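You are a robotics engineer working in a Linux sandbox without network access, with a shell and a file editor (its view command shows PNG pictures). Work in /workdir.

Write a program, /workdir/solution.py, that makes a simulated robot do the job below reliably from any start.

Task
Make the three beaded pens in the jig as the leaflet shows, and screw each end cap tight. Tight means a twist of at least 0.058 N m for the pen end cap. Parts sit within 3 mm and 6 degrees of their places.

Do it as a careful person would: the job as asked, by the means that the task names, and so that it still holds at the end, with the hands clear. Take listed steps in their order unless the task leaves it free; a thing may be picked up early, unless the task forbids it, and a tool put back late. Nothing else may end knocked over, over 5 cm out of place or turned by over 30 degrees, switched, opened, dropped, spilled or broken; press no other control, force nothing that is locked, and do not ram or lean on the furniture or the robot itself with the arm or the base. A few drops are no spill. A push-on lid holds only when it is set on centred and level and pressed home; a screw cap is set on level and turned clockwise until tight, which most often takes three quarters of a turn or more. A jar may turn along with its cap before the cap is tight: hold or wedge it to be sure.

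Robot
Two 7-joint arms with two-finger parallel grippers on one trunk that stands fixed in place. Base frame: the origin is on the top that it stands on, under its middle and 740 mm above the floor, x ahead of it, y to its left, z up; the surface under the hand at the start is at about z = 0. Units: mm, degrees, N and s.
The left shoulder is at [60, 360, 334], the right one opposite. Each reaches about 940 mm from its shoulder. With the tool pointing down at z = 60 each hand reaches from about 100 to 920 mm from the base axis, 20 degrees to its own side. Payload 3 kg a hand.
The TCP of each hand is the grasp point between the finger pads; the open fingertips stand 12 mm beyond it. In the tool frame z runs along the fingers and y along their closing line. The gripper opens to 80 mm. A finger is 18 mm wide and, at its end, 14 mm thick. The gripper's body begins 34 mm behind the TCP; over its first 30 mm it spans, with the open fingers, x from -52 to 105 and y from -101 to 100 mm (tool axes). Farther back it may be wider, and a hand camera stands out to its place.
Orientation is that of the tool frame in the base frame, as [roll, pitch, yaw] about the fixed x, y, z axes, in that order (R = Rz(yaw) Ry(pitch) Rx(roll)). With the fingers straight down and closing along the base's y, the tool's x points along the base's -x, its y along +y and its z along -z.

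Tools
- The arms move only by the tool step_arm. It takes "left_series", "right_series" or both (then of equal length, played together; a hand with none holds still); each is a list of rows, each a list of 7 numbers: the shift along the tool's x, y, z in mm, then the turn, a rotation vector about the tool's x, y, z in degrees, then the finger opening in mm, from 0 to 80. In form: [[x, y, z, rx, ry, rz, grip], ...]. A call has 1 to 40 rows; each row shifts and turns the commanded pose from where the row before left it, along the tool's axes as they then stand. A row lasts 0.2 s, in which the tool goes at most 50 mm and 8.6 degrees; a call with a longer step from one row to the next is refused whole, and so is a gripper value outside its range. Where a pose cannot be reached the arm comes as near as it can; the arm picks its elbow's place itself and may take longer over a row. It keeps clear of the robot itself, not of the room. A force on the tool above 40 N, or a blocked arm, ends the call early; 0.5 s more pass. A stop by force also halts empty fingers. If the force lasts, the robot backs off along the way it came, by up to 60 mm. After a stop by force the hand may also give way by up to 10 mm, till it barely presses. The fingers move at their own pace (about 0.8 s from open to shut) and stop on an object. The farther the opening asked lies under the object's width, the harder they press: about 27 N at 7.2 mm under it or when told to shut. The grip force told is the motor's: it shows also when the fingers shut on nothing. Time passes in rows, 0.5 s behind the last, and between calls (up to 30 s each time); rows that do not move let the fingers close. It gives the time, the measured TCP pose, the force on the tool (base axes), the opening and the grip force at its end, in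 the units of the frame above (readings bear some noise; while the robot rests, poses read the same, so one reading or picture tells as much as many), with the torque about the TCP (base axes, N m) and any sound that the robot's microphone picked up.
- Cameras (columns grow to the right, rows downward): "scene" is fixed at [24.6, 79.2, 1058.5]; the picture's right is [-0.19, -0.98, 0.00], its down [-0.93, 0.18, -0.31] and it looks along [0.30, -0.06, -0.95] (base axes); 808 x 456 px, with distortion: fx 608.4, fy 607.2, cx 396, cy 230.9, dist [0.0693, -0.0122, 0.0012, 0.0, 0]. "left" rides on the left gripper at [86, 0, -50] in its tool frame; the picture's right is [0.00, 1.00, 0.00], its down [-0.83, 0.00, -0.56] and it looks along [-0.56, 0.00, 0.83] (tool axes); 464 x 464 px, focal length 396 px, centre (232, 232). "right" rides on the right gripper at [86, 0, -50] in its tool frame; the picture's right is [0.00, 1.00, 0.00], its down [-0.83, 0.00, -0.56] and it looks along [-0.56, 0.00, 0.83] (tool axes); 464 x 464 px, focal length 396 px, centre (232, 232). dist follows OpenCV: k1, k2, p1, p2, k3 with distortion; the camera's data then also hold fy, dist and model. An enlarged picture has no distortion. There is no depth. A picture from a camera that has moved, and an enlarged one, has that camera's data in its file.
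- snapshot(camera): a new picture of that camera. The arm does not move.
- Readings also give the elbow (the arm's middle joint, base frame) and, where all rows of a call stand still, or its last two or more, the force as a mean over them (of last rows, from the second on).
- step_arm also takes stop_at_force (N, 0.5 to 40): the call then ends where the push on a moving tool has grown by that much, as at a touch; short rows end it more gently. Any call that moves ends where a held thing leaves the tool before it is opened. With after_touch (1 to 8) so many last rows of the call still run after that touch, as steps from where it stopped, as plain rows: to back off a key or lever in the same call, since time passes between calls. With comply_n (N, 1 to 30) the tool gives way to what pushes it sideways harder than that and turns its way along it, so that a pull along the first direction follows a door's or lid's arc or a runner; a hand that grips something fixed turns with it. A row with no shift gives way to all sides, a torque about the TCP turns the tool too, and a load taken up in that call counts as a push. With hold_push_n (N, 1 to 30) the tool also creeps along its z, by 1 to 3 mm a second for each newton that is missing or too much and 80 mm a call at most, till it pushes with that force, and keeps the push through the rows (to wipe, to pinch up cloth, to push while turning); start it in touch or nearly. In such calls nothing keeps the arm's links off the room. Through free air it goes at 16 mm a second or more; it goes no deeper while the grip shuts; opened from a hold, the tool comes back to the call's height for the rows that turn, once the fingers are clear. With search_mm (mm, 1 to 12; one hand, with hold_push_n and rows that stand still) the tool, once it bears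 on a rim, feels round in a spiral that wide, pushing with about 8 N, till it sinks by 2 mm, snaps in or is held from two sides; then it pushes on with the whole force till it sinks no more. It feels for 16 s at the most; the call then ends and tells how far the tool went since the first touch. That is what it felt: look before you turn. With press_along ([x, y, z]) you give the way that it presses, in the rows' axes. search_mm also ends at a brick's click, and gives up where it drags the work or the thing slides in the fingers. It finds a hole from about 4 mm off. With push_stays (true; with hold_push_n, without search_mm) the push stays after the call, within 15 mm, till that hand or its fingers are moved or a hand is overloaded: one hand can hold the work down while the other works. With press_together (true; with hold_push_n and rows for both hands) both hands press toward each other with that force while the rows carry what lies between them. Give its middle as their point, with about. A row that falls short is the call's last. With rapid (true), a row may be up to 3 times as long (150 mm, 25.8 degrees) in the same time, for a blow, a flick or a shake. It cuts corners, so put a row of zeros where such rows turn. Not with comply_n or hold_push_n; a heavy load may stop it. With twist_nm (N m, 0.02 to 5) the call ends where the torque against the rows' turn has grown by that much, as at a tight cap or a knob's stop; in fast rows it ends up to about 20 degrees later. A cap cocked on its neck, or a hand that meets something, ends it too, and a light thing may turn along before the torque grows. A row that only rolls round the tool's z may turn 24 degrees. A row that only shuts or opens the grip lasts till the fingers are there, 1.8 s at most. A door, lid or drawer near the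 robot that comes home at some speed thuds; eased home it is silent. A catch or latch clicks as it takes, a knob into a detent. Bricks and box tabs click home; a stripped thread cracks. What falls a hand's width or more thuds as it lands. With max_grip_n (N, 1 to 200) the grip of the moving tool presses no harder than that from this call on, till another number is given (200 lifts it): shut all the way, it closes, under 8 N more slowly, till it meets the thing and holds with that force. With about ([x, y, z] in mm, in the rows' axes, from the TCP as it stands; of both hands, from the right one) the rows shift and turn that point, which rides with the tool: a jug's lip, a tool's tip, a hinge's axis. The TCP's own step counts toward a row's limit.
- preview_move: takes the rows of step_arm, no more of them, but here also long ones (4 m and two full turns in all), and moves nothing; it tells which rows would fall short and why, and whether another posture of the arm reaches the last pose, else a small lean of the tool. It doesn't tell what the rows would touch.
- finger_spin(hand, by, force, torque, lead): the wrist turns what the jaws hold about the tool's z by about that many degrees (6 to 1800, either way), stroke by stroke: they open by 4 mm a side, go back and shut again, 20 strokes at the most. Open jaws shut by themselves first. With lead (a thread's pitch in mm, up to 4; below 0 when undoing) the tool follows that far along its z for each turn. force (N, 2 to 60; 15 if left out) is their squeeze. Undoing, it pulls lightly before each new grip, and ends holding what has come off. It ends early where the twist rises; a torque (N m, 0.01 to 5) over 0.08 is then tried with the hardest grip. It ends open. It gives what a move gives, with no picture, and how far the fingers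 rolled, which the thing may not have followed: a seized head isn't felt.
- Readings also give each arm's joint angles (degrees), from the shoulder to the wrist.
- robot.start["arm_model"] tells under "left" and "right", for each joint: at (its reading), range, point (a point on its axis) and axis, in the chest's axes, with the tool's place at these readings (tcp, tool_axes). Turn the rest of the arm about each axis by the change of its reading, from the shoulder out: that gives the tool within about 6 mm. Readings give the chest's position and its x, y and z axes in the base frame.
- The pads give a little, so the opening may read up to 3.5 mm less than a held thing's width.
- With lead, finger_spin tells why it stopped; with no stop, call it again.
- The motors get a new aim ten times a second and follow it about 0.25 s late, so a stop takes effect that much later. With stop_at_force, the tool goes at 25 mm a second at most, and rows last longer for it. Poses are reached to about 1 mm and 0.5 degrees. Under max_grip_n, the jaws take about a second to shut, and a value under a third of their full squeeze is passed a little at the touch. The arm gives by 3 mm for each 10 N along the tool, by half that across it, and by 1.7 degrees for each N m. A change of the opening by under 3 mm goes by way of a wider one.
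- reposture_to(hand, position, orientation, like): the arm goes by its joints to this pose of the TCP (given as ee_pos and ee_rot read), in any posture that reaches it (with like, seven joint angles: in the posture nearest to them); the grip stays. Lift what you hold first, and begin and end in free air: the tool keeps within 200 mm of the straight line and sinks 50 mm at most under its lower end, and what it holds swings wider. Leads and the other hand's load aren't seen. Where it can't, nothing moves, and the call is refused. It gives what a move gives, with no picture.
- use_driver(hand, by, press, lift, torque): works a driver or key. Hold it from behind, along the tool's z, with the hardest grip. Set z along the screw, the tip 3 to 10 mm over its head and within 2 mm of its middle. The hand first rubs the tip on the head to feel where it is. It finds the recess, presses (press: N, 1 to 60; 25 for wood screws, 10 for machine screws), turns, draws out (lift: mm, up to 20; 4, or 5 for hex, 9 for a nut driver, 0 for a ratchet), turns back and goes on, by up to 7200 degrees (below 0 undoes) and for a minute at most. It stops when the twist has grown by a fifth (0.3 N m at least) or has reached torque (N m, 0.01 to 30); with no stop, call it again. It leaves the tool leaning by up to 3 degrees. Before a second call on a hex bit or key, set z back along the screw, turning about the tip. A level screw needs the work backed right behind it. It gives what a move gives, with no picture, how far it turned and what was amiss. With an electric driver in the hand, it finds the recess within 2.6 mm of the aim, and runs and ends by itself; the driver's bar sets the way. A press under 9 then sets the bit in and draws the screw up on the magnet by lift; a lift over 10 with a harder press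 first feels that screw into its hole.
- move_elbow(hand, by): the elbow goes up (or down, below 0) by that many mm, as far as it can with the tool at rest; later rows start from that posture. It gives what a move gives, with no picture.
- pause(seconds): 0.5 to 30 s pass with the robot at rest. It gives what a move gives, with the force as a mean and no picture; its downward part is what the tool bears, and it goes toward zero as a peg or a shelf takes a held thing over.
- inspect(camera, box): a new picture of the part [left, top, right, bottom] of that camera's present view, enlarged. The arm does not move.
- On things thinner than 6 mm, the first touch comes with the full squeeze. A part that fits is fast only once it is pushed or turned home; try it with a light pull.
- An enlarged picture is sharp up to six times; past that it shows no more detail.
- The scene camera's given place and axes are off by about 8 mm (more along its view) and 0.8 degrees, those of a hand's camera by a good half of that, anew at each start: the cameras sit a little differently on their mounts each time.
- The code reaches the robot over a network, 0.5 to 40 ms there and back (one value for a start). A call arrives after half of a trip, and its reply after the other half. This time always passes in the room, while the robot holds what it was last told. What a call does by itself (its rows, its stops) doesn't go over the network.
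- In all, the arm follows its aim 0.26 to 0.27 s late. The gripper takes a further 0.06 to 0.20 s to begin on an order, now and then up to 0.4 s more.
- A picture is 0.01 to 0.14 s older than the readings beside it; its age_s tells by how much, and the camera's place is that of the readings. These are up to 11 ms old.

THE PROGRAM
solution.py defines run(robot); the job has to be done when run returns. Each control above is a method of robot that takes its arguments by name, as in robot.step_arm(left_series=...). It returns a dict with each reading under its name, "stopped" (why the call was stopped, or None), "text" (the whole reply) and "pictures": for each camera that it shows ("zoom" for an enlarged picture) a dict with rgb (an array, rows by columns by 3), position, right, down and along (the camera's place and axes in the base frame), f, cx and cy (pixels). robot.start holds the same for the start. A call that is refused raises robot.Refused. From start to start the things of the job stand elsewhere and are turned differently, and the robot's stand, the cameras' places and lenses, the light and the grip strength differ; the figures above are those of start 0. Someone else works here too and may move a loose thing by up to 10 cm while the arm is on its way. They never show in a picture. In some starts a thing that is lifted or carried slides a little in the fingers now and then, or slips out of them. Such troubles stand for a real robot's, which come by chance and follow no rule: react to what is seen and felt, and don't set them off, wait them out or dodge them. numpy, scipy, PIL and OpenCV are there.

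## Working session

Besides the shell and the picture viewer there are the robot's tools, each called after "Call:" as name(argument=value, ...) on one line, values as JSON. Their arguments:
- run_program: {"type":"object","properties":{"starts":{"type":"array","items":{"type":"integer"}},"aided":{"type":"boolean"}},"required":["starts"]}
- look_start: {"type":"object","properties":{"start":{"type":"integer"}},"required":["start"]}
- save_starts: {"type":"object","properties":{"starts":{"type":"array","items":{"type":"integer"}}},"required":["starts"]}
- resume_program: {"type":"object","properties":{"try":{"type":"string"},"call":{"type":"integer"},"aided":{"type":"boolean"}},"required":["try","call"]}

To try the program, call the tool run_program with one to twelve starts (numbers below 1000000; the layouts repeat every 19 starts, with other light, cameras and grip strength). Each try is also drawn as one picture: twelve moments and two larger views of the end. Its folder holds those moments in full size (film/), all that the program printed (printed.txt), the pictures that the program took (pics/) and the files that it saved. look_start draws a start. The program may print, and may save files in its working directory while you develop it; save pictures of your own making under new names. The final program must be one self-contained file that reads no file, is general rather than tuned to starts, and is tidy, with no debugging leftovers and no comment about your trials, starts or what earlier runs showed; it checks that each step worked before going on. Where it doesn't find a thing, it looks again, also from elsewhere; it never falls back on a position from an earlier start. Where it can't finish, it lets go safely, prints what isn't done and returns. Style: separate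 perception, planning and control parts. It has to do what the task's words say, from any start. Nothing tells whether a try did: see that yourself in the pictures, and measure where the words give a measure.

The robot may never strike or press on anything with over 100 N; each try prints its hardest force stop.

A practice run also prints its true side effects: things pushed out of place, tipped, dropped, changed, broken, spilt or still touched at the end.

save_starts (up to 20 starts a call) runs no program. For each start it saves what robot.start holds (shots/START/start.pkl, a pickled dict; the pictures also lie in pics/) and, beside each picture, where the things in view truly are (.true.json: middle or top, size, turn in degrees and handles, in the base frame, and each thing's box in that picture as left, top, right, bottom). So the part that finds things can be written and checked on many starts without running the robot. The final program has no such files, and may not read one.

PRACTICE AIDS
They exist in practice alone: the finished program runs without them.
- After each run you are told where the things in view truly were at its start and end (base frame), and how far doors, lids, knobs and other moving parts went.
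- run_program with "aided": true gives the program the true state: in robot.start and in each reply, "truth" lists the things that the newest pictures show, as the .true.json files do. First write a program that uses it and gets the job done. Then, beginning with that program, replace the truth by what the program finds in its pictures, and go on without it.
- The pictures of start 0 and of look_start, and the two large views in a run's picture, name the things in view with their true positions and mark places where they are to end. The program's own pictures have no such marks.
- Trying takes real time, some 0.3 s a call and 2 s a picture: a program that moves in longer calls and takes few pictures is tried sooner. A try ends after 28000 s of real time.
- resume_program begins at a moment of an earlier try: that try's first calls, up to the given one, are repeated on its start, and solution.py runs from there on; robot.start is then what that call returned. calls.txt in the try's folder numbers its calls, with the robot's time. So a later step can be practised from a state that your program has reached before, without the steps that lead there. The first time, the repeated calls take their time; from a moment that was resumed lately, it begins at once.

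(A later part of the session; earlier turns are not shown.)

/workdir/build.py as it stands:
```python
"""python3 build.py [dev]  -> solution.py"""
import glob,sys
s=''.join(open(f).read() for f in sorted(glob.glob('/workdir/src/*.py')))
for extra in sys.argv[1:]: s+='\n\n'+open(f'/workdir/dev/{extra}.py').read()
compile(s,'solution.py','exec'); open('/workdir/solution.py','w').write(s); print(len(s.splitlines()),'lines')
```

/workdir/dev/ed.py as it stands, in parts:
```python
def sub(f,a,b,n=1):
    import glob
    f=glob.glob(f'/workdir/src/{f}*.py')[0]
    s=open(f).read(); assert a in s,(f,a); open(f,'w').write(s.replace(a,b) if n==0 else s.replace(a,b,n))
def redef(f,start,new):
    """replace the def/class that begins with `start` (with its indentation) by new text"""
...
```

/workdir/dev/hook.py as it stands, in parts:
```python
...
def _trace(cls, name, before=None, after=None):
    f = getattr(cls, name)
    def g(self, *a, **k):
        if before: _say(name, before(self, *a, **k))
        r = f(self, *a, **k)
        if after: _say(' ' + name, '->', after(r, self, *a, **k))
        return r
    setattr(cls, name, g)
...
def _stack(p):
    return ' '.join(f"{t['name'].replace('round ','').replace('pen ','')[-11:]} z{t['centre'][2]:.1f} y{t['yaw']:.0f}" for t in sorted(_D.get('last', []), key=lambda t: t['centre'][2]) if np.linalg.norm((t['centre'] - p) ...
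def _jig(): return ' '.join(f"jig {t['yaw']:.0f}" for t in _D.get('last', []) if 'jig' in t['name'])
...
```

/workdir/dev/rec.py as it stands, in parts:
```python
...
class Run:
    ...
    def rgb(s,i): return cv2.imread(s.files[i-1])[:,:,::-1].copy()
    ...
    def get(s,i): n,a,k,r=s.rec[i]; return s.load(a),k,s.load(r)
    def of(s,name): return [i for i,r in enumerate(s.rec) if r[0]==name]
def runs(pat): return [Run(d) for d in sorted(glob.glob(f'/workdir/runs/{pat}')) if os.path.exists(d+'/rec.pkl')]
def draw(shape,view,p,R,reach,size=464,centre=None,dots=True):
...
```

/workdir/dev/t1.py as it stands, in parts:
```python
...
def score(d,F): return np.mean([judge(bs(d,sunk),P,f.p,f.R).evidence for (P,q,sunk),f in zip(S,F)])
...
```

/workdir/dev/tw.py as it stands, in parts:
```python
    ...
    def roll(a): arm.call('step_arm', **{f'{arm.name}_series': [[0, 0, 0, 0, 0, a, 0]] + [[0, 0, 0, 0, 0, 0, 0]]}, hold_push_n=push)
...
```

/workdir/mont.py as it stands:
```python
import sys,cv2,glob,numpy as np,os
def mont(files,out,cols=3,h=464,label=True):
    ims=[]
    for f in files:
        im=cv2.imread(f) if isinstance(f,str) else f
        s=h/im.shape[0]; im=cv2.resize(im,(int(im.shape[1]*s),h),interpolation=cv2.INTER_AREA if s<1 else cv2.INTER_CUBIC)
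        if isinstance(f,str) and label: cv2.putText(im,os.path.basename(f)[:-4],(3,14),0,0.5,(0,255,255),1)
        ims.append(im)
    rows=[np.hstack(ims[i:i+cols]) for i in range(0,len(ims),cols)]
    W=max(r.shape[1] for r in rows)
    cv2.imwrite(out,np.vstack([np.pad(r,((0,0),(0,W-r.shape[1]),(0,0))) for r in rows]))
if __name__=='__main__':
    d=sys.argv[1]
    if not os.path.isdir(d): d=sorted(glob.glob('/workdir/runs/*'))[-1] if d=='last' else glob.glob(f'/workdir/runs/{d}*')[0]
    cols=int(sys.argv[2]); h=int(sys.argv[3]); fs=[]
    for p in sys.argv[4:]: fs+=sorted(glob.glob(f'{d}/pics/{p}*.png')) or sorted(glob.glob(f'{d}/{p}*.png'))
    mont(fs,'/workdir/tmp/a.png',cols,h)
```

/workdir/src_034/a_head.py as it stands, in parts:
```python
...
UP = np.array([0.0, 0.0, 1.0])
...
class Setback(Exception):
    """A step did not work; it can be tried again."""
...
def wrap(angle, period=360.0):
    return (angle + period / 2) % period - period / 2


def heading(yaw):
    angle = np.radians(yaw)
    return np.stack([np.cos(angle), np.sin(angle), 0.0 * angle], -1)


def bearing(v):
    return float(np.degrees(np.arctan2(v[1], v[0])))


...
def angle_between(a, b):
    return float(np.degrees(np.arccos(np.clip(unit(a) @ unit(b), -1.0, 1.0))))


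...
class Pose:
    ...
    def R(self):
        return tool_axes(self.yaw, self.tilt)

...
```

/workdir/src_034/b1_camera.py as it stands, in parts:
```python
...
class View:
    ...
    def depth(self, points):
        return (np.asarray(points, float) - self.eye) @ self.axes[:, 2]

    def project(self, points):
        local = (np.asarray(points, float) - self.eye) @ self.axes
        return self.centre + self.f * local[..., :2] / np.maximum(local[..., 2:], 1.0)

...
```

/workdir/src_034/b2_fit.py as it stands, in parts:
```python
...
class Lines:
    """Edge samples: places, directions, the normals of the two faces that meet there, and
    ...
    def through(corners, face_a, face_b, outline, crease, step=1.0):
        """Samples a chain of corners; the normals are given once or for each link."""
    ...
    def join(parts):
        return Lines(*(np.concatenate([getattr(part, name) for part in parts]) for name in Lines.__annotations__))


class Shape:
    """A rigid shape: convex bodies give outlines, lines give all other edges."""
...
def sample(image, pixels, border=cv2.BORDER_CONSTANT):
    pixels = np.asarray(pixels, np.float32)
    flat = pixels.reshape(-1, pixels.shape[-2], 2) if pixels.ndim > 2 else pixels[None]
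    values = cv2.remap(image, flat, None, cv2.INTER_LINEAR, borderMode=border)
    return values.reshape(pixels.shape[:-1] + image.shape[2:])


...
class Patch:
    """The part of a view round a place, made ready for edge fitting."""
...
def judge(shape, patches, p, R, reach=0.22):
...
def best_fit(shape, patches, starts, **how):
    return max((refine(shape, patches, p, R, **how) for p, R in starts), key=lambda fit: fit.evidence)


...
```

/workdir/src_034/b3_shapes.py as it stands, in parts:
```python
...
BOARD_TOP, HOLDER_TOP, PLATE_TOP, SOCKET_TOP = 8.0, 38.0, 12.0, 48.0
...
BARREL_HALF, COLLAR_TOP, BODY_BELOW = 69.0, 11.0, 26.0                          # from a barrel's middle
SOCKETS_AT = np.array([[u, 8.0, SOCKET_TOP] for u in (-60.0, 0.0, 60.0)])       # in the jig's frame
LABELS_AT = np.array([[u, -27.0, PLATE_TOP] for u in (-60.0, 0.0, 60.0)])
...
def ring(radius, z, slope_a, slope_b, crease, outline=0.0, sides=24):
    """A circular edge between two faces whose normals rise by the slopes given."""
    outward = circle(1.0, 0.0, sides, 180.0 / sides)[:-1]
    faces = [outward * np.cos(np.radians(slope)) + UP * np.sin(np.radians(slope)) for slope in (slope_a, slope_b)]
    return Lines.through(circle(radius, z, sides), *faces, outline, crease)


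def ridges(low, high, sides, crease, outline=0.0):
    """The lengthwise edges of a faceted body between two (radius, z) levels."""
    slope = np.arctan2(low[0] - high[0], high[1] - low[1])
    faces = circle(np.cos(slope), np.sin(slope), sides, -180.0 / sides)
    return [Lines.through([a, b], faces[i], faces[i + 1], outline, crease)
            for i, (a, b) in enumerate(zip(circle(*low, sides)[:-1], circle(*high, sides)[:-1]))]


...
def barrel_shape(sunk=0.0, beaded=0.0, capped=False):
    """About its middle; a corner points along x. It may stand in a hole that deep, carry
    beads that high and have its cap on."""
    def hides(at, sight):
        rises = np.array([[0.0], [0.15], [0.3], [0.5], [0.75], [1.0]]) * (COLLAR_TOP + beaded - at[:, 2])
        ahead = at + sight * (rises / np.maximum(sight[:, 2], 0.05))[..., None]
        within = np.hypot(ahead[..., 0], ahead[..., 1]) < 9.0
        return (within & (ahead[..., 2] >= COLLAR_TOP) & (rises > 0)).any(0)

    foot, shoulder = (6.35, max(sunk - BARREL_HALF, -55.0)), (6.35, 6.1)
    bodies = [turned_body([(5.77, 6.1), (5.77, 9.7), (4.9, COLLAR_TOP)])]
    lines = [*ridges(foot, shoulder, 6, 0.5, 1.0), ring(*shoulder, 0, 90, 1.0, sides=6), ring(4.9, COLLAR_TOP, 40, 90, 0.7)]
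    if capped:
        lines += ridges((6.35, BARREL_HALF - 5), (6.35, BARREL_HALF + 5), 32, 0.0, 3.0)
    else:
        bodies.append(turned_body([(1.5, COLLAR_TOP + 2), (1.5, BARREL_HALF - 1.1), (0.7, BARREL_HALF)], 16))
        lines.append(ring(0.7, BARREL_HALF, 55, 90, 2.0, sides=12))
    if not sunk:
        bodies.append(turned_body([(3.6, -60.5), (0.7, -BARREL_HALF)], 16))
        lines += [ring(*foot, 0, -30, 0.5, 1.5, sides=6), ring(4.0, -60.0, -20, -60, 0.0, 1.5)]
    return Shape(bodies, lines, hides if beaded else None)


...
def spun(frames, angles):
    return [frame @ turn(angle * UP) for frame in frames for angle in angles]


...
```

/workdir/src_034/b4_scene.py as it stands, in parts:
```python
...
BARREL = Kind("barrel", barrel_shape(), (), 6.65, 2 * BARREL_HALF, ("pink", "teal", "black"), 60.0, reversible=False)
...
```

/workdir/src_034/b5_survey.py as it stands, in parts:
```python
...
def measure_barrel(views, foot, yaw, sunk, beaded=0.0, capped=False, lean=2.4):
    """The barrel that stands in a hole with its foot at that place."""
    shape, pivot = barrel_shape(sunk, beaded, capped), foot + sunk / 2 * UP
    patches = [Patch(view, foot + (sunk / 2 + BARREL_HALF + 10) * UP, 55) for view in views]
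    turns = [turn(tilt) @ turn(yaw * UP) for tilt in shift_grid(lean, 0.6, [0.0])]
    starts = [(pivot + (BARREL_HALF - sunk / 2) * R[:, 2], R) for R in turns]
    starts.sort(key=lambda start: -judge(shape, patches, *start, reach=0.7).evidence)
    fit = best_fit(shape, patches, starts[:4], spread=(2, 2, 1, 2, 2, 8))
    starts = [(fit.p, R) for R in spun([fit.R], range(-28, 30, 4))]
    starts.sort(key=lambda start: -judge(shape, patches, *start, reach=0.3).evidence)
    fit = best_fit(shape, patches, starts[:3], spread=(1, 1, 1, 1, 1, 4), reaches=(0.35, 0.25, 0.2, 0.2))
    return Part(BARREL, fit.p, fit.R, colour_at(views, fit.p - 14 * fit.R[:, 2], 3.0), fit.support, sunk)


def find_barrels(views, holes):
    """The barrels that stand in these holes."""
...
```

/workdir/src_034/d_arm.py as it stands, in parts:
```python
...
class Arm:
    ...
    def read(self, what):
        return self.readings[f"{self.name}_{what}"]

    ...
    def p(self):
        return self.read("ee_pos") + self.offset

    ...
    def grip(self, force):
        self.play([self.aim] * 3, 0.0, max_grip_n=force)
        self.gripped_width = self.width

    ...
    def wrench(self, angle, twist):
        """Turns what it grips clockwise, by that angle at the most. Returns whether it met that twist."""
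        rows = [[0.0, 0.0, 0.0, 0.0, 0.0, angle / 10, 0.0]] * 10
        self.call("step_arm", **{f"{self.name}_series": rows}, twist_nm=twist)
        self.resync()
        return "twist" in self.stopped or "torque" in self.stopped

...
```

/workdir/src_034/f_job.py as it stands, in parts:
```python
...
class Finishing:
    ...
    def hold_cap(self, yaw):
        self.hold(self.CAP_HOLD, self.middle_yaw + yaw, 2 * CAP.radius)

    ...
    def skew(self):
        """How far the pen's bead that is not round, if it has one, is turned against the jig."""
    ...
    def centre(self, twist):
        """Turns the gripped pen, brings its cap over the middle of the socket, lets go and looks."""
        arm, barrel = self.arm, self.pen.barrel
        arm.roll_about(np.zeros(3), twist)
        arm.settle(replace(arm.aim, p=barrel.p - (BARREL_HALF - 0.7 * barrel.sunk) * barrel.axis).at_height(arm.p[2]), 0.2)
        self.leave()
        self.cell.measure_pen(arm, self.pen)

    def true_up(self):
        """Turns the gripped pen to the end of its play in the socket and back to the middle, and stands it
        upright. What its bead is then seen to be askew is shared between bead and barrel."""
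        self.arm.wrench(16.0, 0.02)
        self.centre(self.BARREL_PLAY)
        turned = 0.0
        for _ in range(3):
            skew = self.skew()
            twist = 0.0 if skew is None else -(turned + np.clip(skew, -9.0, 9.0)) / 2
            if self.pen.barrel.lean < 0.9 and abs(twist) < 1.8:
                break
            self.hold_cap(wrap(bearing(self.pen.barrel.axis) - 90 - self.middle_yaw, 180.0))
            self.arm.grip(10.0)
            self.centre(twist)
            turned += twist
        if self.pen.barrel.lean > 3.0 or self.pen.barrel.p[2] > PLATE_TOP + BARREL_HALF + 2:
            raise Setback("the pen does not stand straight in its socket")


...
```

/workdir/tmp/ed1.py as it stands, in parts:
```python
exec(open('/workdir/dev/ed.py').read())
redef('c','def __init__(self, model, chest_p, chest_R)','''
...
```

```bash
cd /workdir; cat > tmp/bview.py <<'E'
exec(open('/workdir/dev/rec.py').read())
ims=[]
for d,i in (('034_start117',152),('034_start123',164),('034_start114',161),('034_start115',166)):
    r=Run(d); a,k,res=r.get(i); views=a[0]
    shape=barrel_shape(a[3],a[4],a[5])
    for v in views:
        print(d,i,'mm/px',v.depth(res.p)/v.f,'elev',90-angle_between(v.eye-res.p,UP),'az',bearing(v.eye-res.p), 'yaw',bearing(res.R[:,0]))
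        ims.append(draw(shape,v,res.p,res.R,22,size=360,centre=res.p-12*UP,dots=False)); ims.append(draw(shape,v,res.p,res.R,22,size=360,centre=res.p-12*UP))
cv2.imwrite('/workdir/tmp/bview.png',np.vstack([np.hstack(ims[i:i+4]) for i in range(0,len(ims),4)]))
E
python3 tmp/bview.py
```

```text
034_start117 152 mm/px 0.17429007163513308 elev 63.26949577873158 az 71.10685111651709 yaw 11.182208750421724
034_start117 152 mm/px 0.175316958327022 elev 62.688230349436964 az 132.31546212954947 yaw 11.182208750421724
034_start123 164 mm/px 0.17983630481590332 elev 62.077901630723815 az 131.54951269932843 yaw -109.75003722415731
034_start123 164 mm/px 0.17915247797225745 elev 62.32182540742008 az 71.15819844614417 yaw -109.75003722415731
034_start114 161 mm/px 0.18413999003024095 elev 62.07939209355415 az 171.7622083252882 yaw -9.201729223781301
034_start114 161 mm/px 0.1832221685763189 elev 61.95619784996589 az -127.78898840248613 yaw -9.201729223781301
034_start115 166 mm/px 0.18047645035574253 elev 62.01191446059302 az 170.6732395516348 yaw -6.0506453964505305
034_start115 166 mm/px 0.1797938406912789 elev 62.055618910306855 az 110.24171151238538 yaw -6.0506453964505305
```

View /workdir/tmp/bview.png

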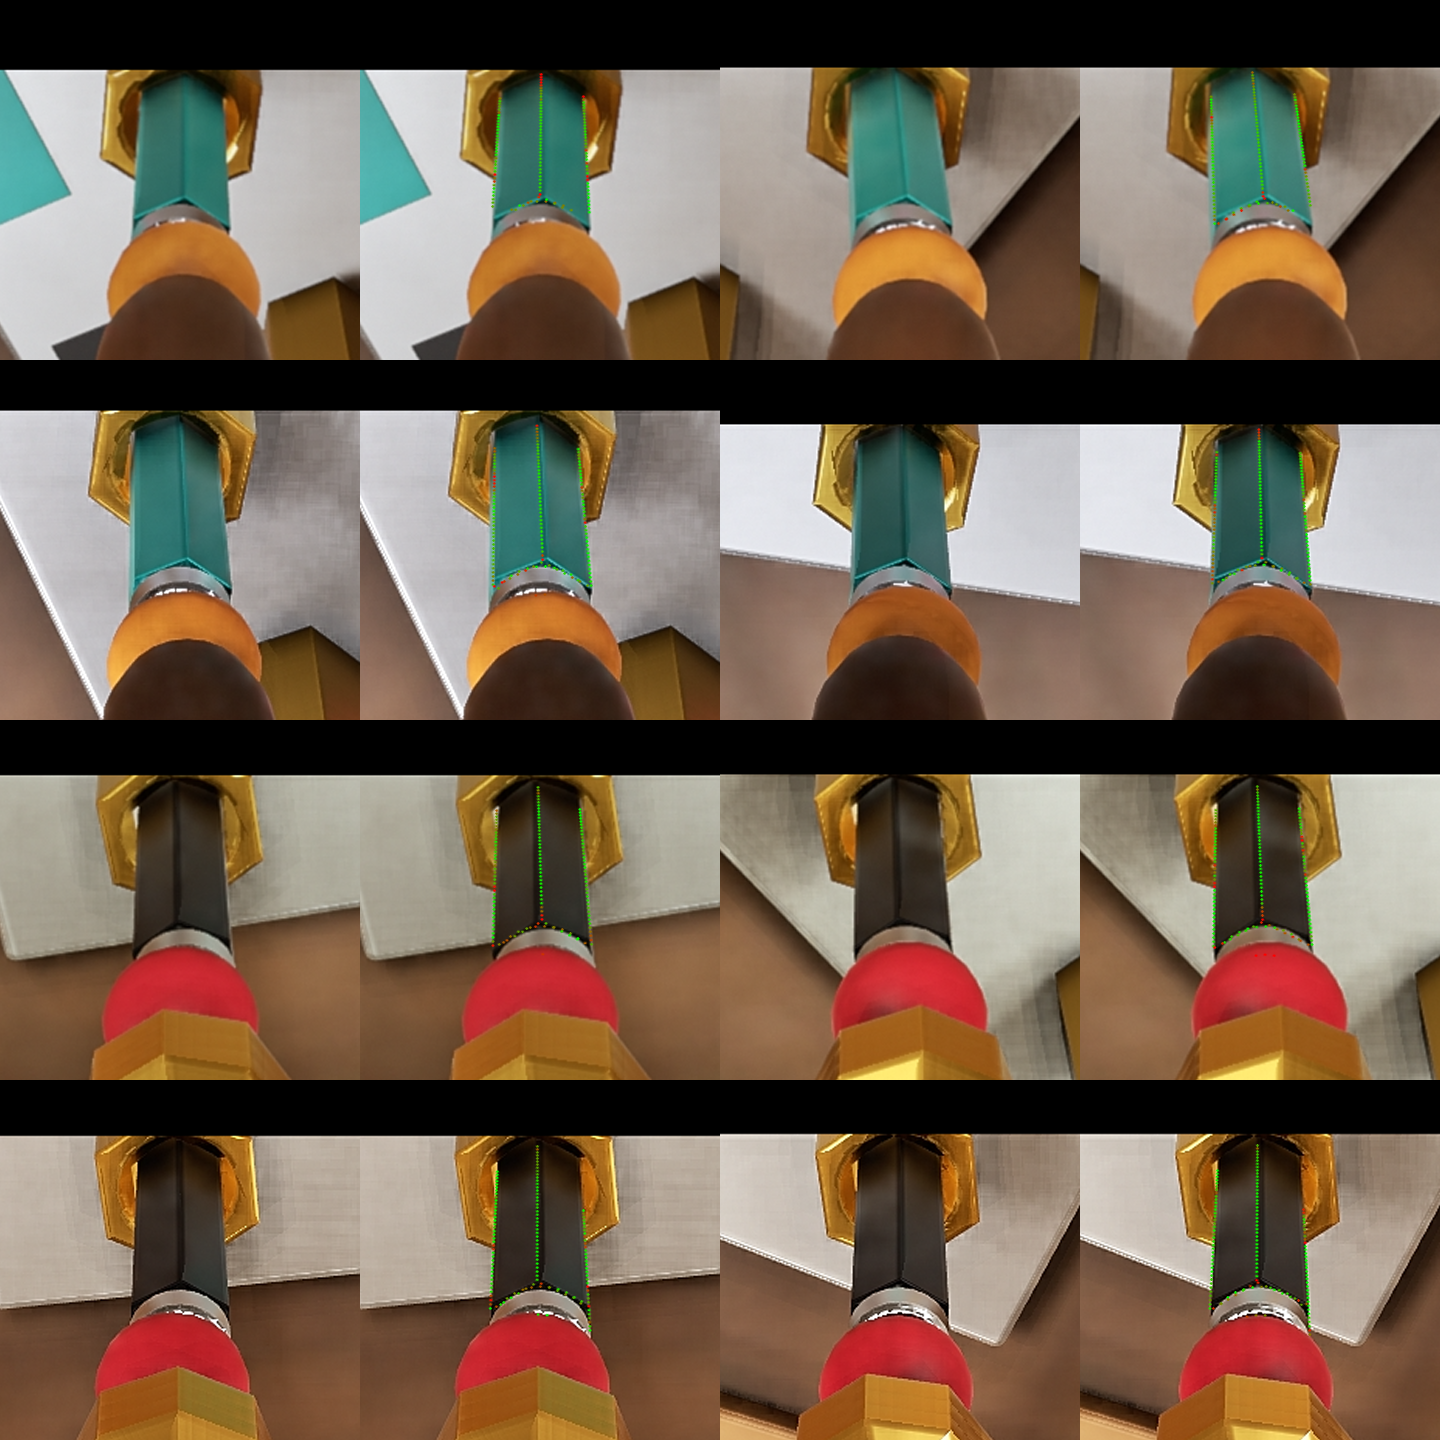

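```bash
cd /workdir; cat > tmp/byaw2.py <<'E'
exec(open('/workdir/dev/rec.py').read())
import pickle
cases=[]
for r in runs('034_*'):
    for i in r.of('measure_barrel'):
        n,a,k,res=r.rec[i]
        if len(a)<6 or not a[5]: continue
        T=[t for t in a[0][-1]['truth'] if 'pen barrel' in t['name'] and 'board' not in t['name']]
        if not T: continue
        t=min(T,key=lambda t:np.linalg.norm(np.array(t['centre'])-res['p']))
        if np.linalg.norm(np.array(t['centre'])-res['p'])>5: continue
        a,k,res=r.get(i)
        # profile round the barrel: rows = height, columns = bearing relative to the true corner
        prof=[]
        for v in a[0]:
            az=bearing(v.eye-res.p); c=az+wrap(t['yaw']+30-az,60)
            ang=c+np.arange(-15,15.1,0.5)
            pts=res.p+(6.2*heading(ang))[None]+np.arange(-22,-2,0.5)[:,None,None]*res.axis
            prof.append((wrap(c-az),sample(v.rgb.astype(np.float32),v.project(pts.reshape(-1,3)).reshape(pts.shape[:2]+(2,))).mean(0)))
        cases.append((t['name'],prof))
pickle.dump(cases,open('/workdir/tmp/prof.pkl','wb'))
ims=[]
for name in ('pink','teal','black'):
    P=sorted([(o,p) for n,pr in cases if name in n for o,p in pr],key=lambda x:x[0])
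    G=np.array([np.linalg.norm(np.diff(np.sqrt(p+12),axis=0),axis=1) for o,p in P]); G/=G.max(1,keepdims=True)
    I=np.array([p for o,p in P]); I=I/I.max((1,2),keepdims=True)*255
    print(name,len(P),np.round([o for o,p in P][::8]))
    ims.append(cv2.resize(I[:,:,::-1].astype(np.uint8),(244,720),interpolation=cv2.INTER_NEAREST))
    ims.append(cv2.resize((np.dstack([G]*3)*255).astype(np.uint8),(240,720),interpolation=cv2.INTER_NEAREST))
cv2.imwrite('/workdir/tmp/bview.png',np.hstack(ims))
E
python3 tmp/byaw2.py
```

```text
pink 120 [-30. -23. -22. -18. -15. -13. -12.  -6.  -0.   5.  13.  17.  21.  24.  27.]
teal 104 [-26. -20. -14.  -8.  -6.  -4.  -1.   3.   8.  17.  17.  22.  27.]
black 116 [-30. -26. -24. -17. -10.  -7.  -2.   1.   2.   6.  13.  14.  15.  19.  28.]
```

View /workdir/tmp/bview.png

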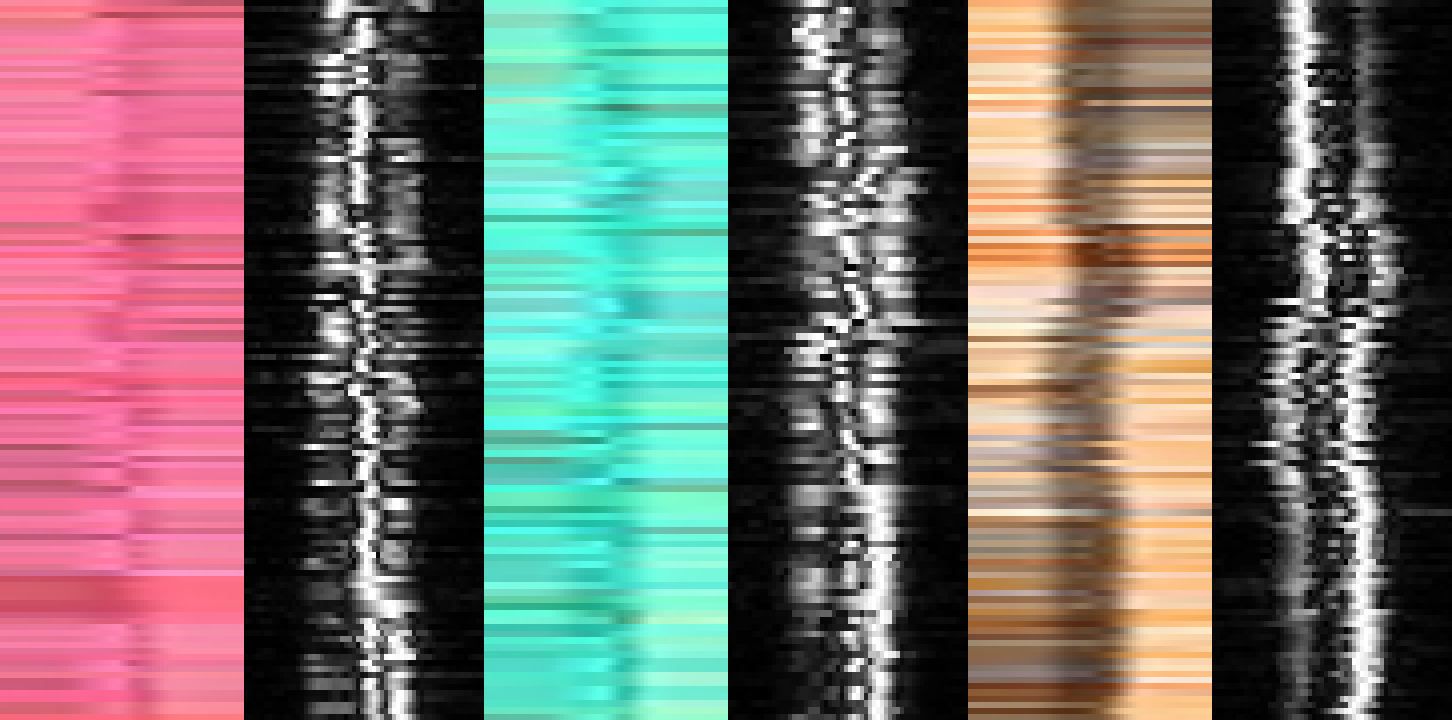

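```bash
cd /workdir; cat > tmp/byaw3.py <<'E'
exec(open('/workdir/dev/rec.py').read())
cases=[]
for r in runs('034_*'):
    for i in r.of('measure_barrel'):
        n,a,k,res=r.rec[i]
        if len(a)<6 or not a[5]: continue
        T=[t for t in a[0][-1]['truth'] if 'pen barrel' in t['name'] and 'board' not in t['name']]
        if not T: continue
        t=min(T,key=lambda t:np.linalg.norm(np.array(t['centre'])-res['p']))
        if np.linalg.norm(np.array(t['centre'])-res['p'])>5: continue
        cases.append((t,r.get(i)))
def v1(views,barrel,half=4.3,rad=6.35,lo=-26,hi=2,step=0.5,power=0.5,mid=1.0):
    """profile round the barrel; centre from the outlines"""
    angles=np.arange(0,360,step); score=np.zeros(len(angles))
    heights=np.arange(lo,hi,0.5)[:,None,None]*barrel.axis
    ring_=(5.5/np.cos(np.radians(wrap(angles-bearing(barrel.R[:,0])-30,60))))[:,None]*heading(angles)
    for v in views:
        pts=barrel.p+6.2*heading(angles)+heights
        prof=np.sqrt(sample(v.rgb.astype(np.float32),v.project(pts.reshape(-1,3)).reshape(pts.shape[:2]+(2,))).mean(0)+12)
        g=np.linalg.norm(np.roll(prof,1,0)-np.roll(prof,-1,0),axis=1)
        front=np.abs(wrap(angles-bearing(v.eye-barrel.p)))<42
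        g=g*front; g=(g/g.max())**power
        score+=g
    f=score.reshape(6,-1).sum(0); k=round(half/step)
    s=mid*f+np.roll(f,k)+np.roll(f,-k)
    return angles[ndimage.gaussian_filter1d(s,1.0,mode='wrap').argmax()]
def bevel_shape(sunk,beaded,half,w,wm,rad):
    base=barrel_shape(sunk,beaded,True)
    foot,shoulder=(6.35,max(sunk-BARREL_HALF,-55.0)),(6.35,6.1)
    lines=[*ridges((rad,foot[1]),(rad,6.1),6,wm,1.0), ring(*shoulder,0,90,1.0,sides=6), ring(4.9,COLLAR_TOP,40,90,0.7)]
    lines+=ridges((6.35,BARREL_HALF-5),(6.35,BARREL_HALF+5),32,0.0,3.0)
    for c in range(0,360,60):
        for s in (-1,1):
            q=6.1*heading(c+s*half); lines.append(Lines.through([q+foot[1]*UP,q+5.5*UP],heading(c-25.),heading(c+25.),0.0,w))
    return Shape(base.bodies,lines,base.hides)
def v2(views,barrel,a,half=4.3,w=0.5,wm=0.5,rad=6.35,then=False,**kw):
    shape=bevel_shape(a[3],a[4],half,w,wm,rad)
    patches=[Patch(view,a[1]+(a[3]/2+BARREL_HALF+10)*UP,55) for view in views]
    starts=[(barrel.p,R) for R in spun([barrel.R],np.arange(-10,10.1,2))]
    fit=best_fit(shape,patches,starts,spread=(1,1,1,1,1,4),reaches=(0.25,0.2,0.2))
    return v1(views,replace(barrel,p=fit.p,R=fit.R),**kw) if then else bearing(fit.R[:,0])
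def rep(name,f):
    out={}
    for t,(a,k,res) in cases: out.setdefault(t['name'][:4],[]).append(wrap(f(a[0],res,a)-t['yaw']-30,60))
    print(name,' | '.join('%s %+.2f sd %.2f max %.1f'%(k,np.mean(e),np.std(e),np.abs(e).max()) for k,e in out.items()),flush=True)
rep('old',lambda v,b,a:bearing(b.R[:,0]))
rep('profile',lambda v,b,a:v1(v,b))
rep('profile p1',lambda v,b,a:v1(v,b,power=1))
rep('bevel',lambda v,b,a:v2(v,b,a))
rep('bevel mid.25',lambda v,b,a:v2(v,b,a,wm=0.25))
rep('bevel+profile',lambda v,b,a:v2(v,b,a,then=True))
E
time python3 tmp/byaw3.py
```

```text
old pink -0.17 sd 0.99 max 2.5 | teal +0.97 sd 2.82 max 7.2 | blac +0.33 sd 3.62 max 7.2
profile pink -0.09 sd 1.55 max 5.5 | teal +0.21 sd 1.20 max 3.5 | blac +0.12 sd 1.55 max 8.0
profile p1 pink +0.11 sd 0.90 max 4.5 | teal +0.24 sd 1.00 max 3.0 | blac -0.07 sd 1.17 max 3.5
bevel pink +0.05 sd 0.70 max 2.2 | teal +0.39 sd 0.90 max 3.0 | blac +0.14 sd 1.06 max 4.6
bevel mid.25 pink +0.06 sd 0.89 max 2.8 | teal +0.38 sd 0.75 max 2.9 | blac +0.21 sd 0.67 max 2.2
bevel+profile pink -0.02 sd 1.44 max 5.0 | teal +0.17 sd 0.93 max 3.0 | blac +0.20 sd 1.16 max 8.0
real	1m10.683s
user	1m6.399s
sys	0m3.684s
```

```bash
cd /workdir; cat dev/ed.py; cat > tmp/e1.py <<'E'
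exec(open('/workdir/dev/ed.py').read())
sub('b3','''    lines = [*ridges(foot, shoulder, 6, 0.5, 1.0), ring(*shoulder, 0, 90, 1.0, sides=6), ring(4.9, COLLAR_TOP, 40, 90, 0.7)]
    if capped:
        lines += ridges((6.35, BARREL_HALF - 5), (6.35, BARREL_HALF + 5), 32, 0.0, 3.0)
''','''    lines = [ring(*shoulder, 0, 90, 1.0, sides=6), ring(4.9, COLLAR_TOP, 40, 90, 0.7)]
    lines += ridges(foot, shoulder, 6, 0.3 if capped else 0.5, 1.0)
    if capped:
        lines += ridges((6.35, BARREL_HALF - 5), (6.35, BARREL_HALF + 5), 32, 0.0, 3.0)
        lines += [Lines.through(6.1 * heading(corner + side) + np.outer([foot[1], 5.5], UP), heading(corner - 25),
                                heading(corner + 25), 0.0, 0.5) for corner in range(0, 360, 60) for side in (-BEVEL, BEVEL)]
''')
sub('b3','''SOCKETS_AT = ''','''BEVEL = 4.3                                                                     # how far round each side of its corners is bevelled
SOCKETS_AT = ''')
sub('b5','''    starts = [(fit.p, R) for R in spun([fit.R], range(-28, 30, 4))]
    starts.sort(key=lambda start: -judge(shape, patches, *start, reach=0.3).evidence)
    fit = best_fit(shape, patches, starts[:3], spread=(1, 1, 1, 1, 1, 4), reaches=(0.35, 0.25, 0.2, 0.2))
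''','''    starts = [(fit.p, R) for R in spun([fit.R], range(-28, 30, 4))]
    starts.sort(key=lambda start: -judge(shape, patches, *start, reach=0.3).evidence)
    fit = best_fit(shape, patches, starts[:3], spread=(1, 1, 1, 1, 1, 4), reaches=(0.35, 0.25, 0.2, 0.2))
    if capped:
        starts = [(fit.p, R) for R in spun([fit.R], range(-10, 11, 2))]
        fit = best_fit(shape, patches, starts, spread=(1, 1, 1, 1, 1, 4), reaches=(0.25, 0.2, 0.2))
''')
E
python3 tmp/e1.py; cat > tmp/byaw4.py <<'E'
exec(open('/workdir/dev/rec.py').read())
out={}
for r in runs(sys.argv[1]):
    for i in r.of('measure_barrel'):
        n,a,k,res=r.rec[i]
        if len(a)<6 or not a[5]: continue
        T=[t for t in a[0][-1]['truth'] if 'pen barrel' in t['name'] and 'board' not in t['name']]
        if not T: continue
        t=min(T,key=lambda t:np.linalg.norm(np.array(t['centre'])-res['p']))
        if np.linalg.norm(np.array(t['centre'])-res['p'])>5: continue
        a,k,old=r.get(i); new=measure_barrel(*a)
        out.setdefault(t['name'],[]).append((wrap(bearing(new.R[:,0])-t['yaw']-30,60),np.linalg.norm((new.tip-old.tip)[:2]),new.p[2]-old.p[2],new.support,new.lean-old.lean,new.lean-t['tilt'],old.lean-t['tilt']))
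for k,v in out.items():
    v=np.array(v); print(k,len(v),'\n mean',v.mean(0),'\n sd',v.std(0),'\n min',v.min(0),'\n max',v.max(0))
E
time python3 tmp/byaw4.py '034_*'; cat dev/xp4.py
```

```text
def sub(f,a,b,n=1):
    import glob
    f=glob.glob(f'/workdir/src/{f}*.py')[0]
    s=open(f).read(); assert a in s,(f,a); open(f,'w').write(s.replace(a,b) if n==0 else s.replace(a,b,n))
def redef(f,start,new):
    """replace the def/class that begins with `start` (with its indentation) by new text"""
    import glob,re
    f=glob.glob(f'/workdir/src/{f}*.py')[0]
    L=open(f).read().split('\n'); hits=[i for i,l in enumerate(L) if l.lstrip().startswith(start)]; assert len(hits)==1,(f,start,hits)
    i=hits[0]; ind=len(L[i])-len(L[i].lstrip()); j=i+1
    while j<len(L) and (not L[j].strip() or len(L[j])-len(L[j].lstrip())>ind): j+=1
    while not L[j-1].strip(): j-=1
    if not new.strip():
        while j<len(L) and not L[j].strip(): j+=1
        L[i:j]=[]
    else: L[i:j]=new.strip('\n').split('\n')
    open(f,'w').write('\n'.join(L))
pink pen barrel 60 
 mean [ 0.14  0.01 -0.02  0.69 -0.    0.15  0.15] 
 sd [0.93 0.01 0.13 0.03 0.02 0.24 0.24] 
 min [-4.37  0.   -0.5   0.61 -0.08 -0.42 -0.41] 
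 max [1.86 0.06 0.21 0.74 0.04 0.53 0.55]
teal pen barrel 52 
 mean [ 0.38  0.03 -0.    0.7  -0.    0.05  0.06] 
 sd [0.68 0.02 0.09 0.03 0.05 0.27 0.28] 
 min [-0.81  0.   -0.24  0.63 -0.11 -0.58 -0.57] 
 max [2.19 0.09 0.21 0.76 0.17 0.47 0.47]
black pen barrel 58 
 mean [ 0.13  0.05 -0.02  0.73 -0.    0.1   0.11] 
 sd [0.84 0.08 0.09 0.03 0.07 0.27 0.28] 
 min [-1.66  0.   -0.43  0.68 -0.22 -0.51 -0.5 ] 
 max [4.35 0.39 0.12 0.79 0.28 0.61 0.62]
def run(robot):
    cell = Cell(robot); out = open('map.txt', 'w', buffering=1)
    for arm in cell.arms: arm.move([arm.aim.at_height(400.0)])
    for arm in cell.arms: cell.park(arm)
    n = int(round(robot.start['time'])) if False else 0
    empty = Scene([]); empty.obstacles = lambda but=None: []; empty.slabs = lambda: []
    feet = Scene([]); feet.obstacles = lambda but=None: cell.scene.fixed; feet.slabs = lambda: []
    for place in PLACES:
        for arm in cell.arms:
            k = arm.kinematics; print('place', place, arm.name, file=out)
            yaws = sorted(k.yaws(np.array([*place, 0.0]), np.arange(-180, 180, 15.0)))
            print('     ' + ' '.join('%4d' % y for y in yaws), file=out)
            for tilt in (-32, -24, -12, 0, 12, 24, 35, 45, 50):
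                row = []
                for yaw in yaws:
                    pose = Pose.putting([0, 0, 3], np.array([*place, 13.0]), yaw, tilt)
                    ok, a, j = k.solve([pose]); gap = clearances(feet, [pose], 19, None, None, j)[1][0]
                    crowd = max(*k.crowding(pose), *k.crowding(pose.raised(25)))
                    if not ok[0] or gap < -45 or crowd > 45: row.append('   .'); continue
                    mid = Pose(k.shoulder * [1, 1, 0] + 430 * heading(k.azimuth(pose.p)) + 300 * UP, yaw, tilt)
                    low = k.eased(pose.raised(90))
                    way = sweep(k, arm.aim, mid)[1:] + [k.eased(mid.toward(low, s)) for s in np.linspace(0, 1, 6)[1:]] + [pose.raised(25)]
                    way = [*way[:-1:1 + len(way) // 38], way[-1], pose]
                    text = robot.preview_move(**{f"{arm.name}_series": arm.rows(way, 19.0)})['text']
                    last = f'row {len(way)}' in text
                    mark = 'Y' if 'fall short' not in text else ('b' if "robot's body" in text else 'o' if 'other arm' in text else 'x') + ('' if last else '~')
                    row.append('%4s' % (mark + ('*' if gap > 0.8 and crowd <= 0 else '')))
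                    print(place, arm.name, yaw, tilt, round(gap), np.round(k.crowding(pose)), text[:400].replace('\n', ' '), file=_D['log'])
                print('%4d ' % tilt + ' '.join(row), file=out)
PLACES = ((126, -254), (103, -226), (192, -374), (150, 256))
real	1m23.078s
user	1m21.172s
sys	0m1.233s
```

```bash
cd /workdir; sed -n 1,195p src/c_plan.py
```

```text
# ======================================================================================
# Planning: the arm's reach and the hand's bulk
# ======================================================================================

class Kinematics:
    """An arm's joints, to tell which poses it can take."""
    FOLDED, APART = 222.0, 268.0        # how near the wrist may come to its own shoulder, and to the other upper arm
    STRETCHED = 700.0                   # and how far it may go from its own

    def __init__(self, model, chest_p, chest_R):
        self.zero, self.limits = np.array(model["at"]), np.array(model["range"]) + [3.0, -3.0]
        self.points, self.axes = chest_p + np.array(model["point"]) @ chest_R.T, unit(model["axis"]) @ chest_R.T
        self.tcp, self.tool = chest_p + chest_R @ model["tcp"], chest_R @ np.transpose(model["tool_axes"])
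        self.shoulder, self.sense = self.points[0], np.sign(self.axes[0, 2])
        wrist = (self.tcp - self.points[4]) @ self.tool
        self.hand_length, self.wrist_offset = wrist[2], np.hypot(*wrist[:2])
        self.other_arm = self.shoulder * [1, -1, 1] + 115 * UP

    def azimuth(self, place):
        return bearing(place - self.shoulder)

    def radius(self, place):
        return float(np.linalg.norm((place - self.shoulder)[:2]))

    def span(self, pose):
        """The least distance from the shoulder that a pose leaves the wrist."""
        along = pose.R[:, 2]
        reach = pose.p - self.hand_length * along - self.shoulder
        return np.hypot(reach @ along, np.linalg.norm(cross(reach, along)) - self.wrist_offset)

    def crowding(self, pose):
        """By how much a pose brings the wrist too near its own shoulder, and the other arm."""
        apart = pose.p - self.hand_length * pose.R[:, 2] - self.other_arm
        return self.FOLDED - self.span(pose), self.APART - np.linalg.norm([*apart[:2], min(apart[2], 0.0)])

    def eased(self, pose):
        """The pose, moved aside as far as the wrist needs."""
        for _ in range(12):
            own, other, far = np.maximum([*self.crowding(pose), self.span(pose) - self.STRETCHED], 0.0)
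            if own + other + far < 0.5:
                break
            pose = pose.shifted((own - far) * heading(self.azimuth(pose.p)) + other * heading(bearing(pose.p - self.other_arm)))
        return pose

    def middle_yaw(self, place):
        """The yaw at a place from which the wrist can turn equally far both ways."""
        return self.azimuth(place) - self.sense * self.limits[6].mean()

    def yaws(self, place, yaws):
        """Each way round by which the wrist can have these yaws at a place."""
        middle, half = self.middle_yaw(place), np.ptp(self.limits[6]) / 2 - 8.0
        return [yaw + lap for yaw in yaws for lap in (-360, 0, 360) if abs(yaw + lap - middle) <= half]

    def upright(self, pose):
        """Joint angles, with the elbow up, that come roughly to a pose."""
        azimuth = self.azimuth(pose.p)
        return [self.sense * azimuth, -10.0, 0.0, 130.0, 0.0, 55.0, self.sense * (azimuth - pose.yaw)]

    def forward(self, angles):
        R, shift, points, axes = np.tile(np.eye(3), (len(angles), 1, 1)), 0.0, [], []
        for point, axis, angle in zip(self.points, self.axes, (angles - self.zero).T):
            points.append(R @ point + shift)
            axes.append(R @ axis)
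            R = R @ turn(np.outer(angle, axis))
            shift = points[-1] - R @ point
        return R @ self.tcp + shift, R @ self.tool, np.stack(points, 1), np.stack(axes, 1)

    def solve(self, poses):
        """For each pose: whether it is in reach, the joint angles and the joints' places."""
        p, R = np.array([pose.p for pose in poses]), tool_axes(*np.transpose([(pose.yaw, pose.tilt) for pose in poses]))
        angles = np.array([self.upright(pose) for pose in poses])
        for _ in range(30):
            tcp, tool, points, axes = self.forward(angles)
            miss = np.hstack([p - tcp, 200 * np.radians(rotvec_of(R @ tool.transpose(0, 2, 1)))])
            reached = np.linalg.norm(miss, axis=1) < 2.0
            if reached.all():
                break
            slopes = np.concatenate([cross(axes, tcp[:, None] - points), 200 * axes], 2)
            for _ in range(2):
                damped = slopes.transpose(0, 2, 1) @ slopes + 150 * np.eye(6)
                step = np.degrees(slopes @ np.linalg.solve(damped, miss[..., None]))[..., 0]
                slopes = slopes * ~np.where(step > 0, angles >= self.limits[:, 1], angles <= self.limits[:, 0])[..., None]
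            angles = np.clip(angles + step / np.maximum(np.abs(step).max(1, keepdims=True) / 20, 1), *self.limits.T)
        return reached, angles, points


def balls_in(low, high, radius, step, margin=0.0):
    """Balls (x, y, z, radius) that line a box."""
    low, high = np.add(low, radius), np.subtract(high, radius)
    ticks = [np.linspace(a, b, 1 + int(np.ceil(max(b - a, 0) / step))) for a, b in zip(low, high)]
    centres = np.array(list(product(*ticks)))
    centres = centres[(np.isclose(centres, low) | np.isclose(centres, high)).any(1)]
    return np.column_stack([centres, np.full(len(centres), radius + margin)])


FINGER = np.vstack([balls_in([-9, 0, -5], [9, 14.4, 12], 0.0, 3.8), balls_in([-10, 4, -15], [10, 21, -3], 3.0, 6.0, 1.0),
                    balls_in([-11, 10, -34], [11, 26, -14], 3.0, 6.0, 1.0)])
HAND = np.vstack([balls_in([-19, -101, -150], [19, 101, -34], 10.0, 15.0, 4.0),
                  balls_in([-52, -11, -80], [-28, 11, -44], 8.0, 9.0, 4.0),
                  [[x, 0, z, radius] for x, z, radius in ((90, -65, 22), (66, -76, 13), (52, -83, 13), (38, -90, 13))],
                  [[*centre, 15.0] for z in (-117, -140) for centre in circle(34, z, 12)[:-1]],
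                  [[0, 0, -165, 50], [0, 0, -210, 55]]])


def balls_of(part):
    """Balls that cover a part."""
    along = np.arange(min(part.kind.radius - part.kind.length / 2, 0.0), part.kind.length / 2 - part.kind.radius + 4, 8.0)
    return np.column_stack([part.p + along[:, None] * part.axis, np.full(len(along), part.kind.radius + 1)])


def clearances(scene, poses, openings, but=None, load=None, joints=None):
    """For each pose how far the hand keeps from the table and its slabs, and from all else."""
    p, R = np.array([pose.p for pose in poses]), tool_axes(*np.transpose([(pose.yaw, pose.tilt) for pose in poses]))
    spread = np.broadcast_to(openings, len(poses))[:, None, None] * R[:, None, :, 1] / 2
    groups = [(FINGER, spread), (FINGER * [1, -1, 1, 1], -spread), (HAND, 0.0)] + ([(balls_of(load), 0.0)] if load else [])
    groups = [((p[:, None] + shift + balls[:, :3] @ R.transpose(0, 2, 1)).astype(np.float32), balls[:, 3])
              for balls, shift in groups]
    if joints is not None:
        forearm = joints[:, 4:5] + np.linspace(0, 1, 7)[:, None] * (joints[:, 3:4] - joints[:, 4:5])
        groups.append((forearm, np.full(7, 62.0)))
    slabs, others, floor, rest = scene.slabs(), scene.obstacles(but), np.inf, np.inf
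    for centres, radii in groups:
        horizon = radii.max() + 25.0
        floor = np.minimum(floor, (np.minimum(distance_to(slabs, centres, horizon), centres[..., 2]) - radii).min(1))
        rest = np.minimum(rest, (distance_to(others, centres, horizon) - radii).min(1))
    return floor, rest


# ======================================================================================
# Planning: choosing poses and ways
# ======================================================================================

FINGER_PLAY = 6.0                                   # how much wider than a part the fingers are opened
TILTS = (0, 12, -12, 24, -24, -32, 35, 45, 50)      # at which the hand can work on the table
COARSE, FINE = (15.0, TILTS), (5.0, range(-32, 51, 4))                  # the step of the yaws, and the tilts, to try


@dataclass
class Option:
    cost: float
    pose: Pose
    opening: float
    load: Part = None           # the part as it lies in the tool frame
    direct: bool = True         # whether, so held, it can go straight onto its pen
    arm: object = None

    @property
    def width(self):
        return self.opening - FINGER_PLAY


def cheapest(options, surcharge, batch=48):
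    """Yields the options in the order of their cost plus a surcharge that is dear to work out."""
    options, ready = sorted((option for option in options if np.isfinite(option.cost)), key=lambda option: option.cost), []
    while options or ready:
        if options and (not ready or options[0].cost < ready[0].cost):
            some, options = options[:batch], options[batch:]
            ready += [replace(option, cost=option.cost + extra) for option, extra in zip(some, surcharge(some)) if extra < np.inf]
            ready.sort(key=lambda option: option.cost)
        else:
            yield ready.pop(0)


def distinct(options, most):
    """Yields options, so many at the most, that differ clearly from those before them."""
    given = []
    for option in options:
        if not any(option.pose.near(other) for other in given):
            given.append(option.pose)
            yield option
            if len(given) == most:
                return


def workable(scene, kinematics, options, least, ample, but=None, load=None, least_floor=0.8):
    """Yields the options that are in reach and keep the least clearance; ample clearance counts in their favour."""
    def surcharge(some):
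        poses = [option.pose for option in some]
        reached, _, joints = kinematics.solve(poses)
        floor, rest = clearances(scene, poses, [option.opening for option in some], but, load, joints)
        tightness = np.clip((ample - rest) / (ample - least), 0, 1)
        return np.where(reached & (floor > least_floor) & (rest > least), 4 * tightness ** 2, np.inf)

    return cheapest(options, surcharge)


def strain(kinematics, pose, lift=0.0):
    """How awkward a pose, from which the hand has to rise straight, is for the arm."""
    crowding = max(*kinematics.crowding(pose), *kinematics.crowding(pose.raised(lift)))
    twist, stretch = pose.yaw - kinematics.middle_yaw(pose.p), kinematics.span(pose) - 600
    return np.inf if crowding > 0 else max(crowding + 20, 0) / 20 + (max(stretch, 0) / 55) ** 2 + (twist / 130) ** 4
```

```bash
cd /workdir; cat > tmp/e2.py <<'E'
exec(open('/workdir/dev/ed.py').read())
redef('f','def true_up(','''
    def askew(self):
        """How far the pen is turned from where its barrel and its bead would be equally well in line with the jig."""
        barrel = wrap(bearing(self.pen.barrel.R[:, 0]) - bearing(self.cell.scene.jig.R[:, 1]), BARREL.period)
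        bead = self.skew()
        return barrel if bead is None else barrel + np.clip(bead - barrel, -9.0, 9.0) / 2

    def true_up(self):
        """Turns the gripped pen to the end of its play in the socket and back to the middle, and then
        corrects it till it is seen to stand upright and in line."""
        self.arm.wrench(16.0, 0.02)
        self.centre(self.BARREL_PLAY)
        for _ in range(4):
            askew = self.askew()
            if self.pen.barrel.lean < 0.9 and abs(askew) < 2.0:
                break
            self.hold_cap(wrap(bearing(self.pen.barrel.axis) - 90 - self.middle_yaw, 180.0))
            self.arm.grip(10.0)
            self.centre(-np.clip(askew, -6.0, 6.0))
        if self.pen.barrel.lean > 3.0 or self.pen.barrel.p[2] > PLATE_TOP + BARREL_HALF + 2:
            raise Setback("the pen does not stand straight in its socket")
''')
sub('b3','''BEVEL = 4.3                                                                     # how far round each side of its corners is bevelled''',
'''BEVEL = 4.3                                                                     # degrees to each side of a barrel's corners''')
E
python3 tmp/e2.py; cat >> dev/hook.py <<'E'
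_trace(Finishing, 'askew', None, lambda r, s: f"{r:.1f} barrel {wrap(bearing(s.pen.barrel.R[:, 0]) - bearing(s.cell.scene.jig.R[:, 1]), 60):.1f} " + _jig() + ' ' + _stack(s.pen.barrel.p))
E
python3 build.py hook; awk 'length>132' src/*.py; diff -r src_034 src
```

```text
2688 lines
diff -r src_034/b3_shapes.py src/b3_shapes.py
9a10
> BEVEL = 4.3                                                                     # degrees to each side of a barrel's corners
108c109,110
<     lines = [*ridges(foot, shoulder, 6, 0.5, 1.0), ring(*shoulder, 0, 90, 1.0, sides=6), ring(4.9, COLLAR_TOP, 40, 90, 0.7)]
---
>     lines = [ring(*shoulder, 0, 90, 1.0, sides=6), ring(4.9, COLLAR_TOP, 40, 90, 0.7)]
>     lines += ridges(foot, shoulder, 6, 0.3 if capped else 0.5, 1.0)
110a113,114
>         lines += [Lines.through(6.1 * heading(corner + side) + np.outer([foot[1], 5.5], UP), heading(corner - 25),
>                                 heading(corner + 25), 0.0, 0.5) for corner in range(0, 360, 60) for side in (-BEVEL, BEVEL)]
diff -r src_034/b5_survey.py src/b5_survey.py
188a189,191
>     if capped:
>         starts = [(fit.p, R) for R in spun([fit.R], range(-10, 11, 2))]
>         fit = best_fit(shape, patches, starts, spread=(1, 1, 1, 1, 1, 4), reaches=(0.25, 0.2, 0.2))
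diff -r src_034/f_job.py src/f_job.py
306a307,312
>     def askew(self):
>         """How far the pen is turned from where its barrel and its bead would be equally well in line with the jig."""
>         barrel = wrap(bearing(self.pen.barrel.R[:, 0]) - bearing(self.cell.scene.jig.R[:, 1]), BARREL.period)
>         bead = self.skew()
>         return barrel if bead is None else barrel + np.clip(bead - barrel, -9.0, 9.0) / 2
> 
308,309c314,315
<         """Turns the gripped pen to the end of its play in the socket and back to the middle, and stands it
<         upright. What its bead is then seen to be askew is shared between bead and barrel."""
---
>         """Turns the gripped pen to the end of its play in the socket and back to the middle, and then
>         corrects it till it is seen to stand upright and in line."""
312,316c318,320
<         turned = 0.0
<         for _ in range(3):
<             skew = self.skew()
<             twist = 0.0 if skew is None else -(turned + np.clip(skew, -9.0, 9.0)) / 2
<             if self.pen.barrel.lean < 0.9 and abs(twist) < 1.8:
---
>         for _ in range(4):
>             askew = self.askew()
>             if self.pen.barrel.lean < 0.9 and abs(askew) < 2.0:
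320,321c324
<             self.centre(twist)
<             turned += twist
---
>             self.centre(-np.clip(askew, -6.0, 6.0))
```

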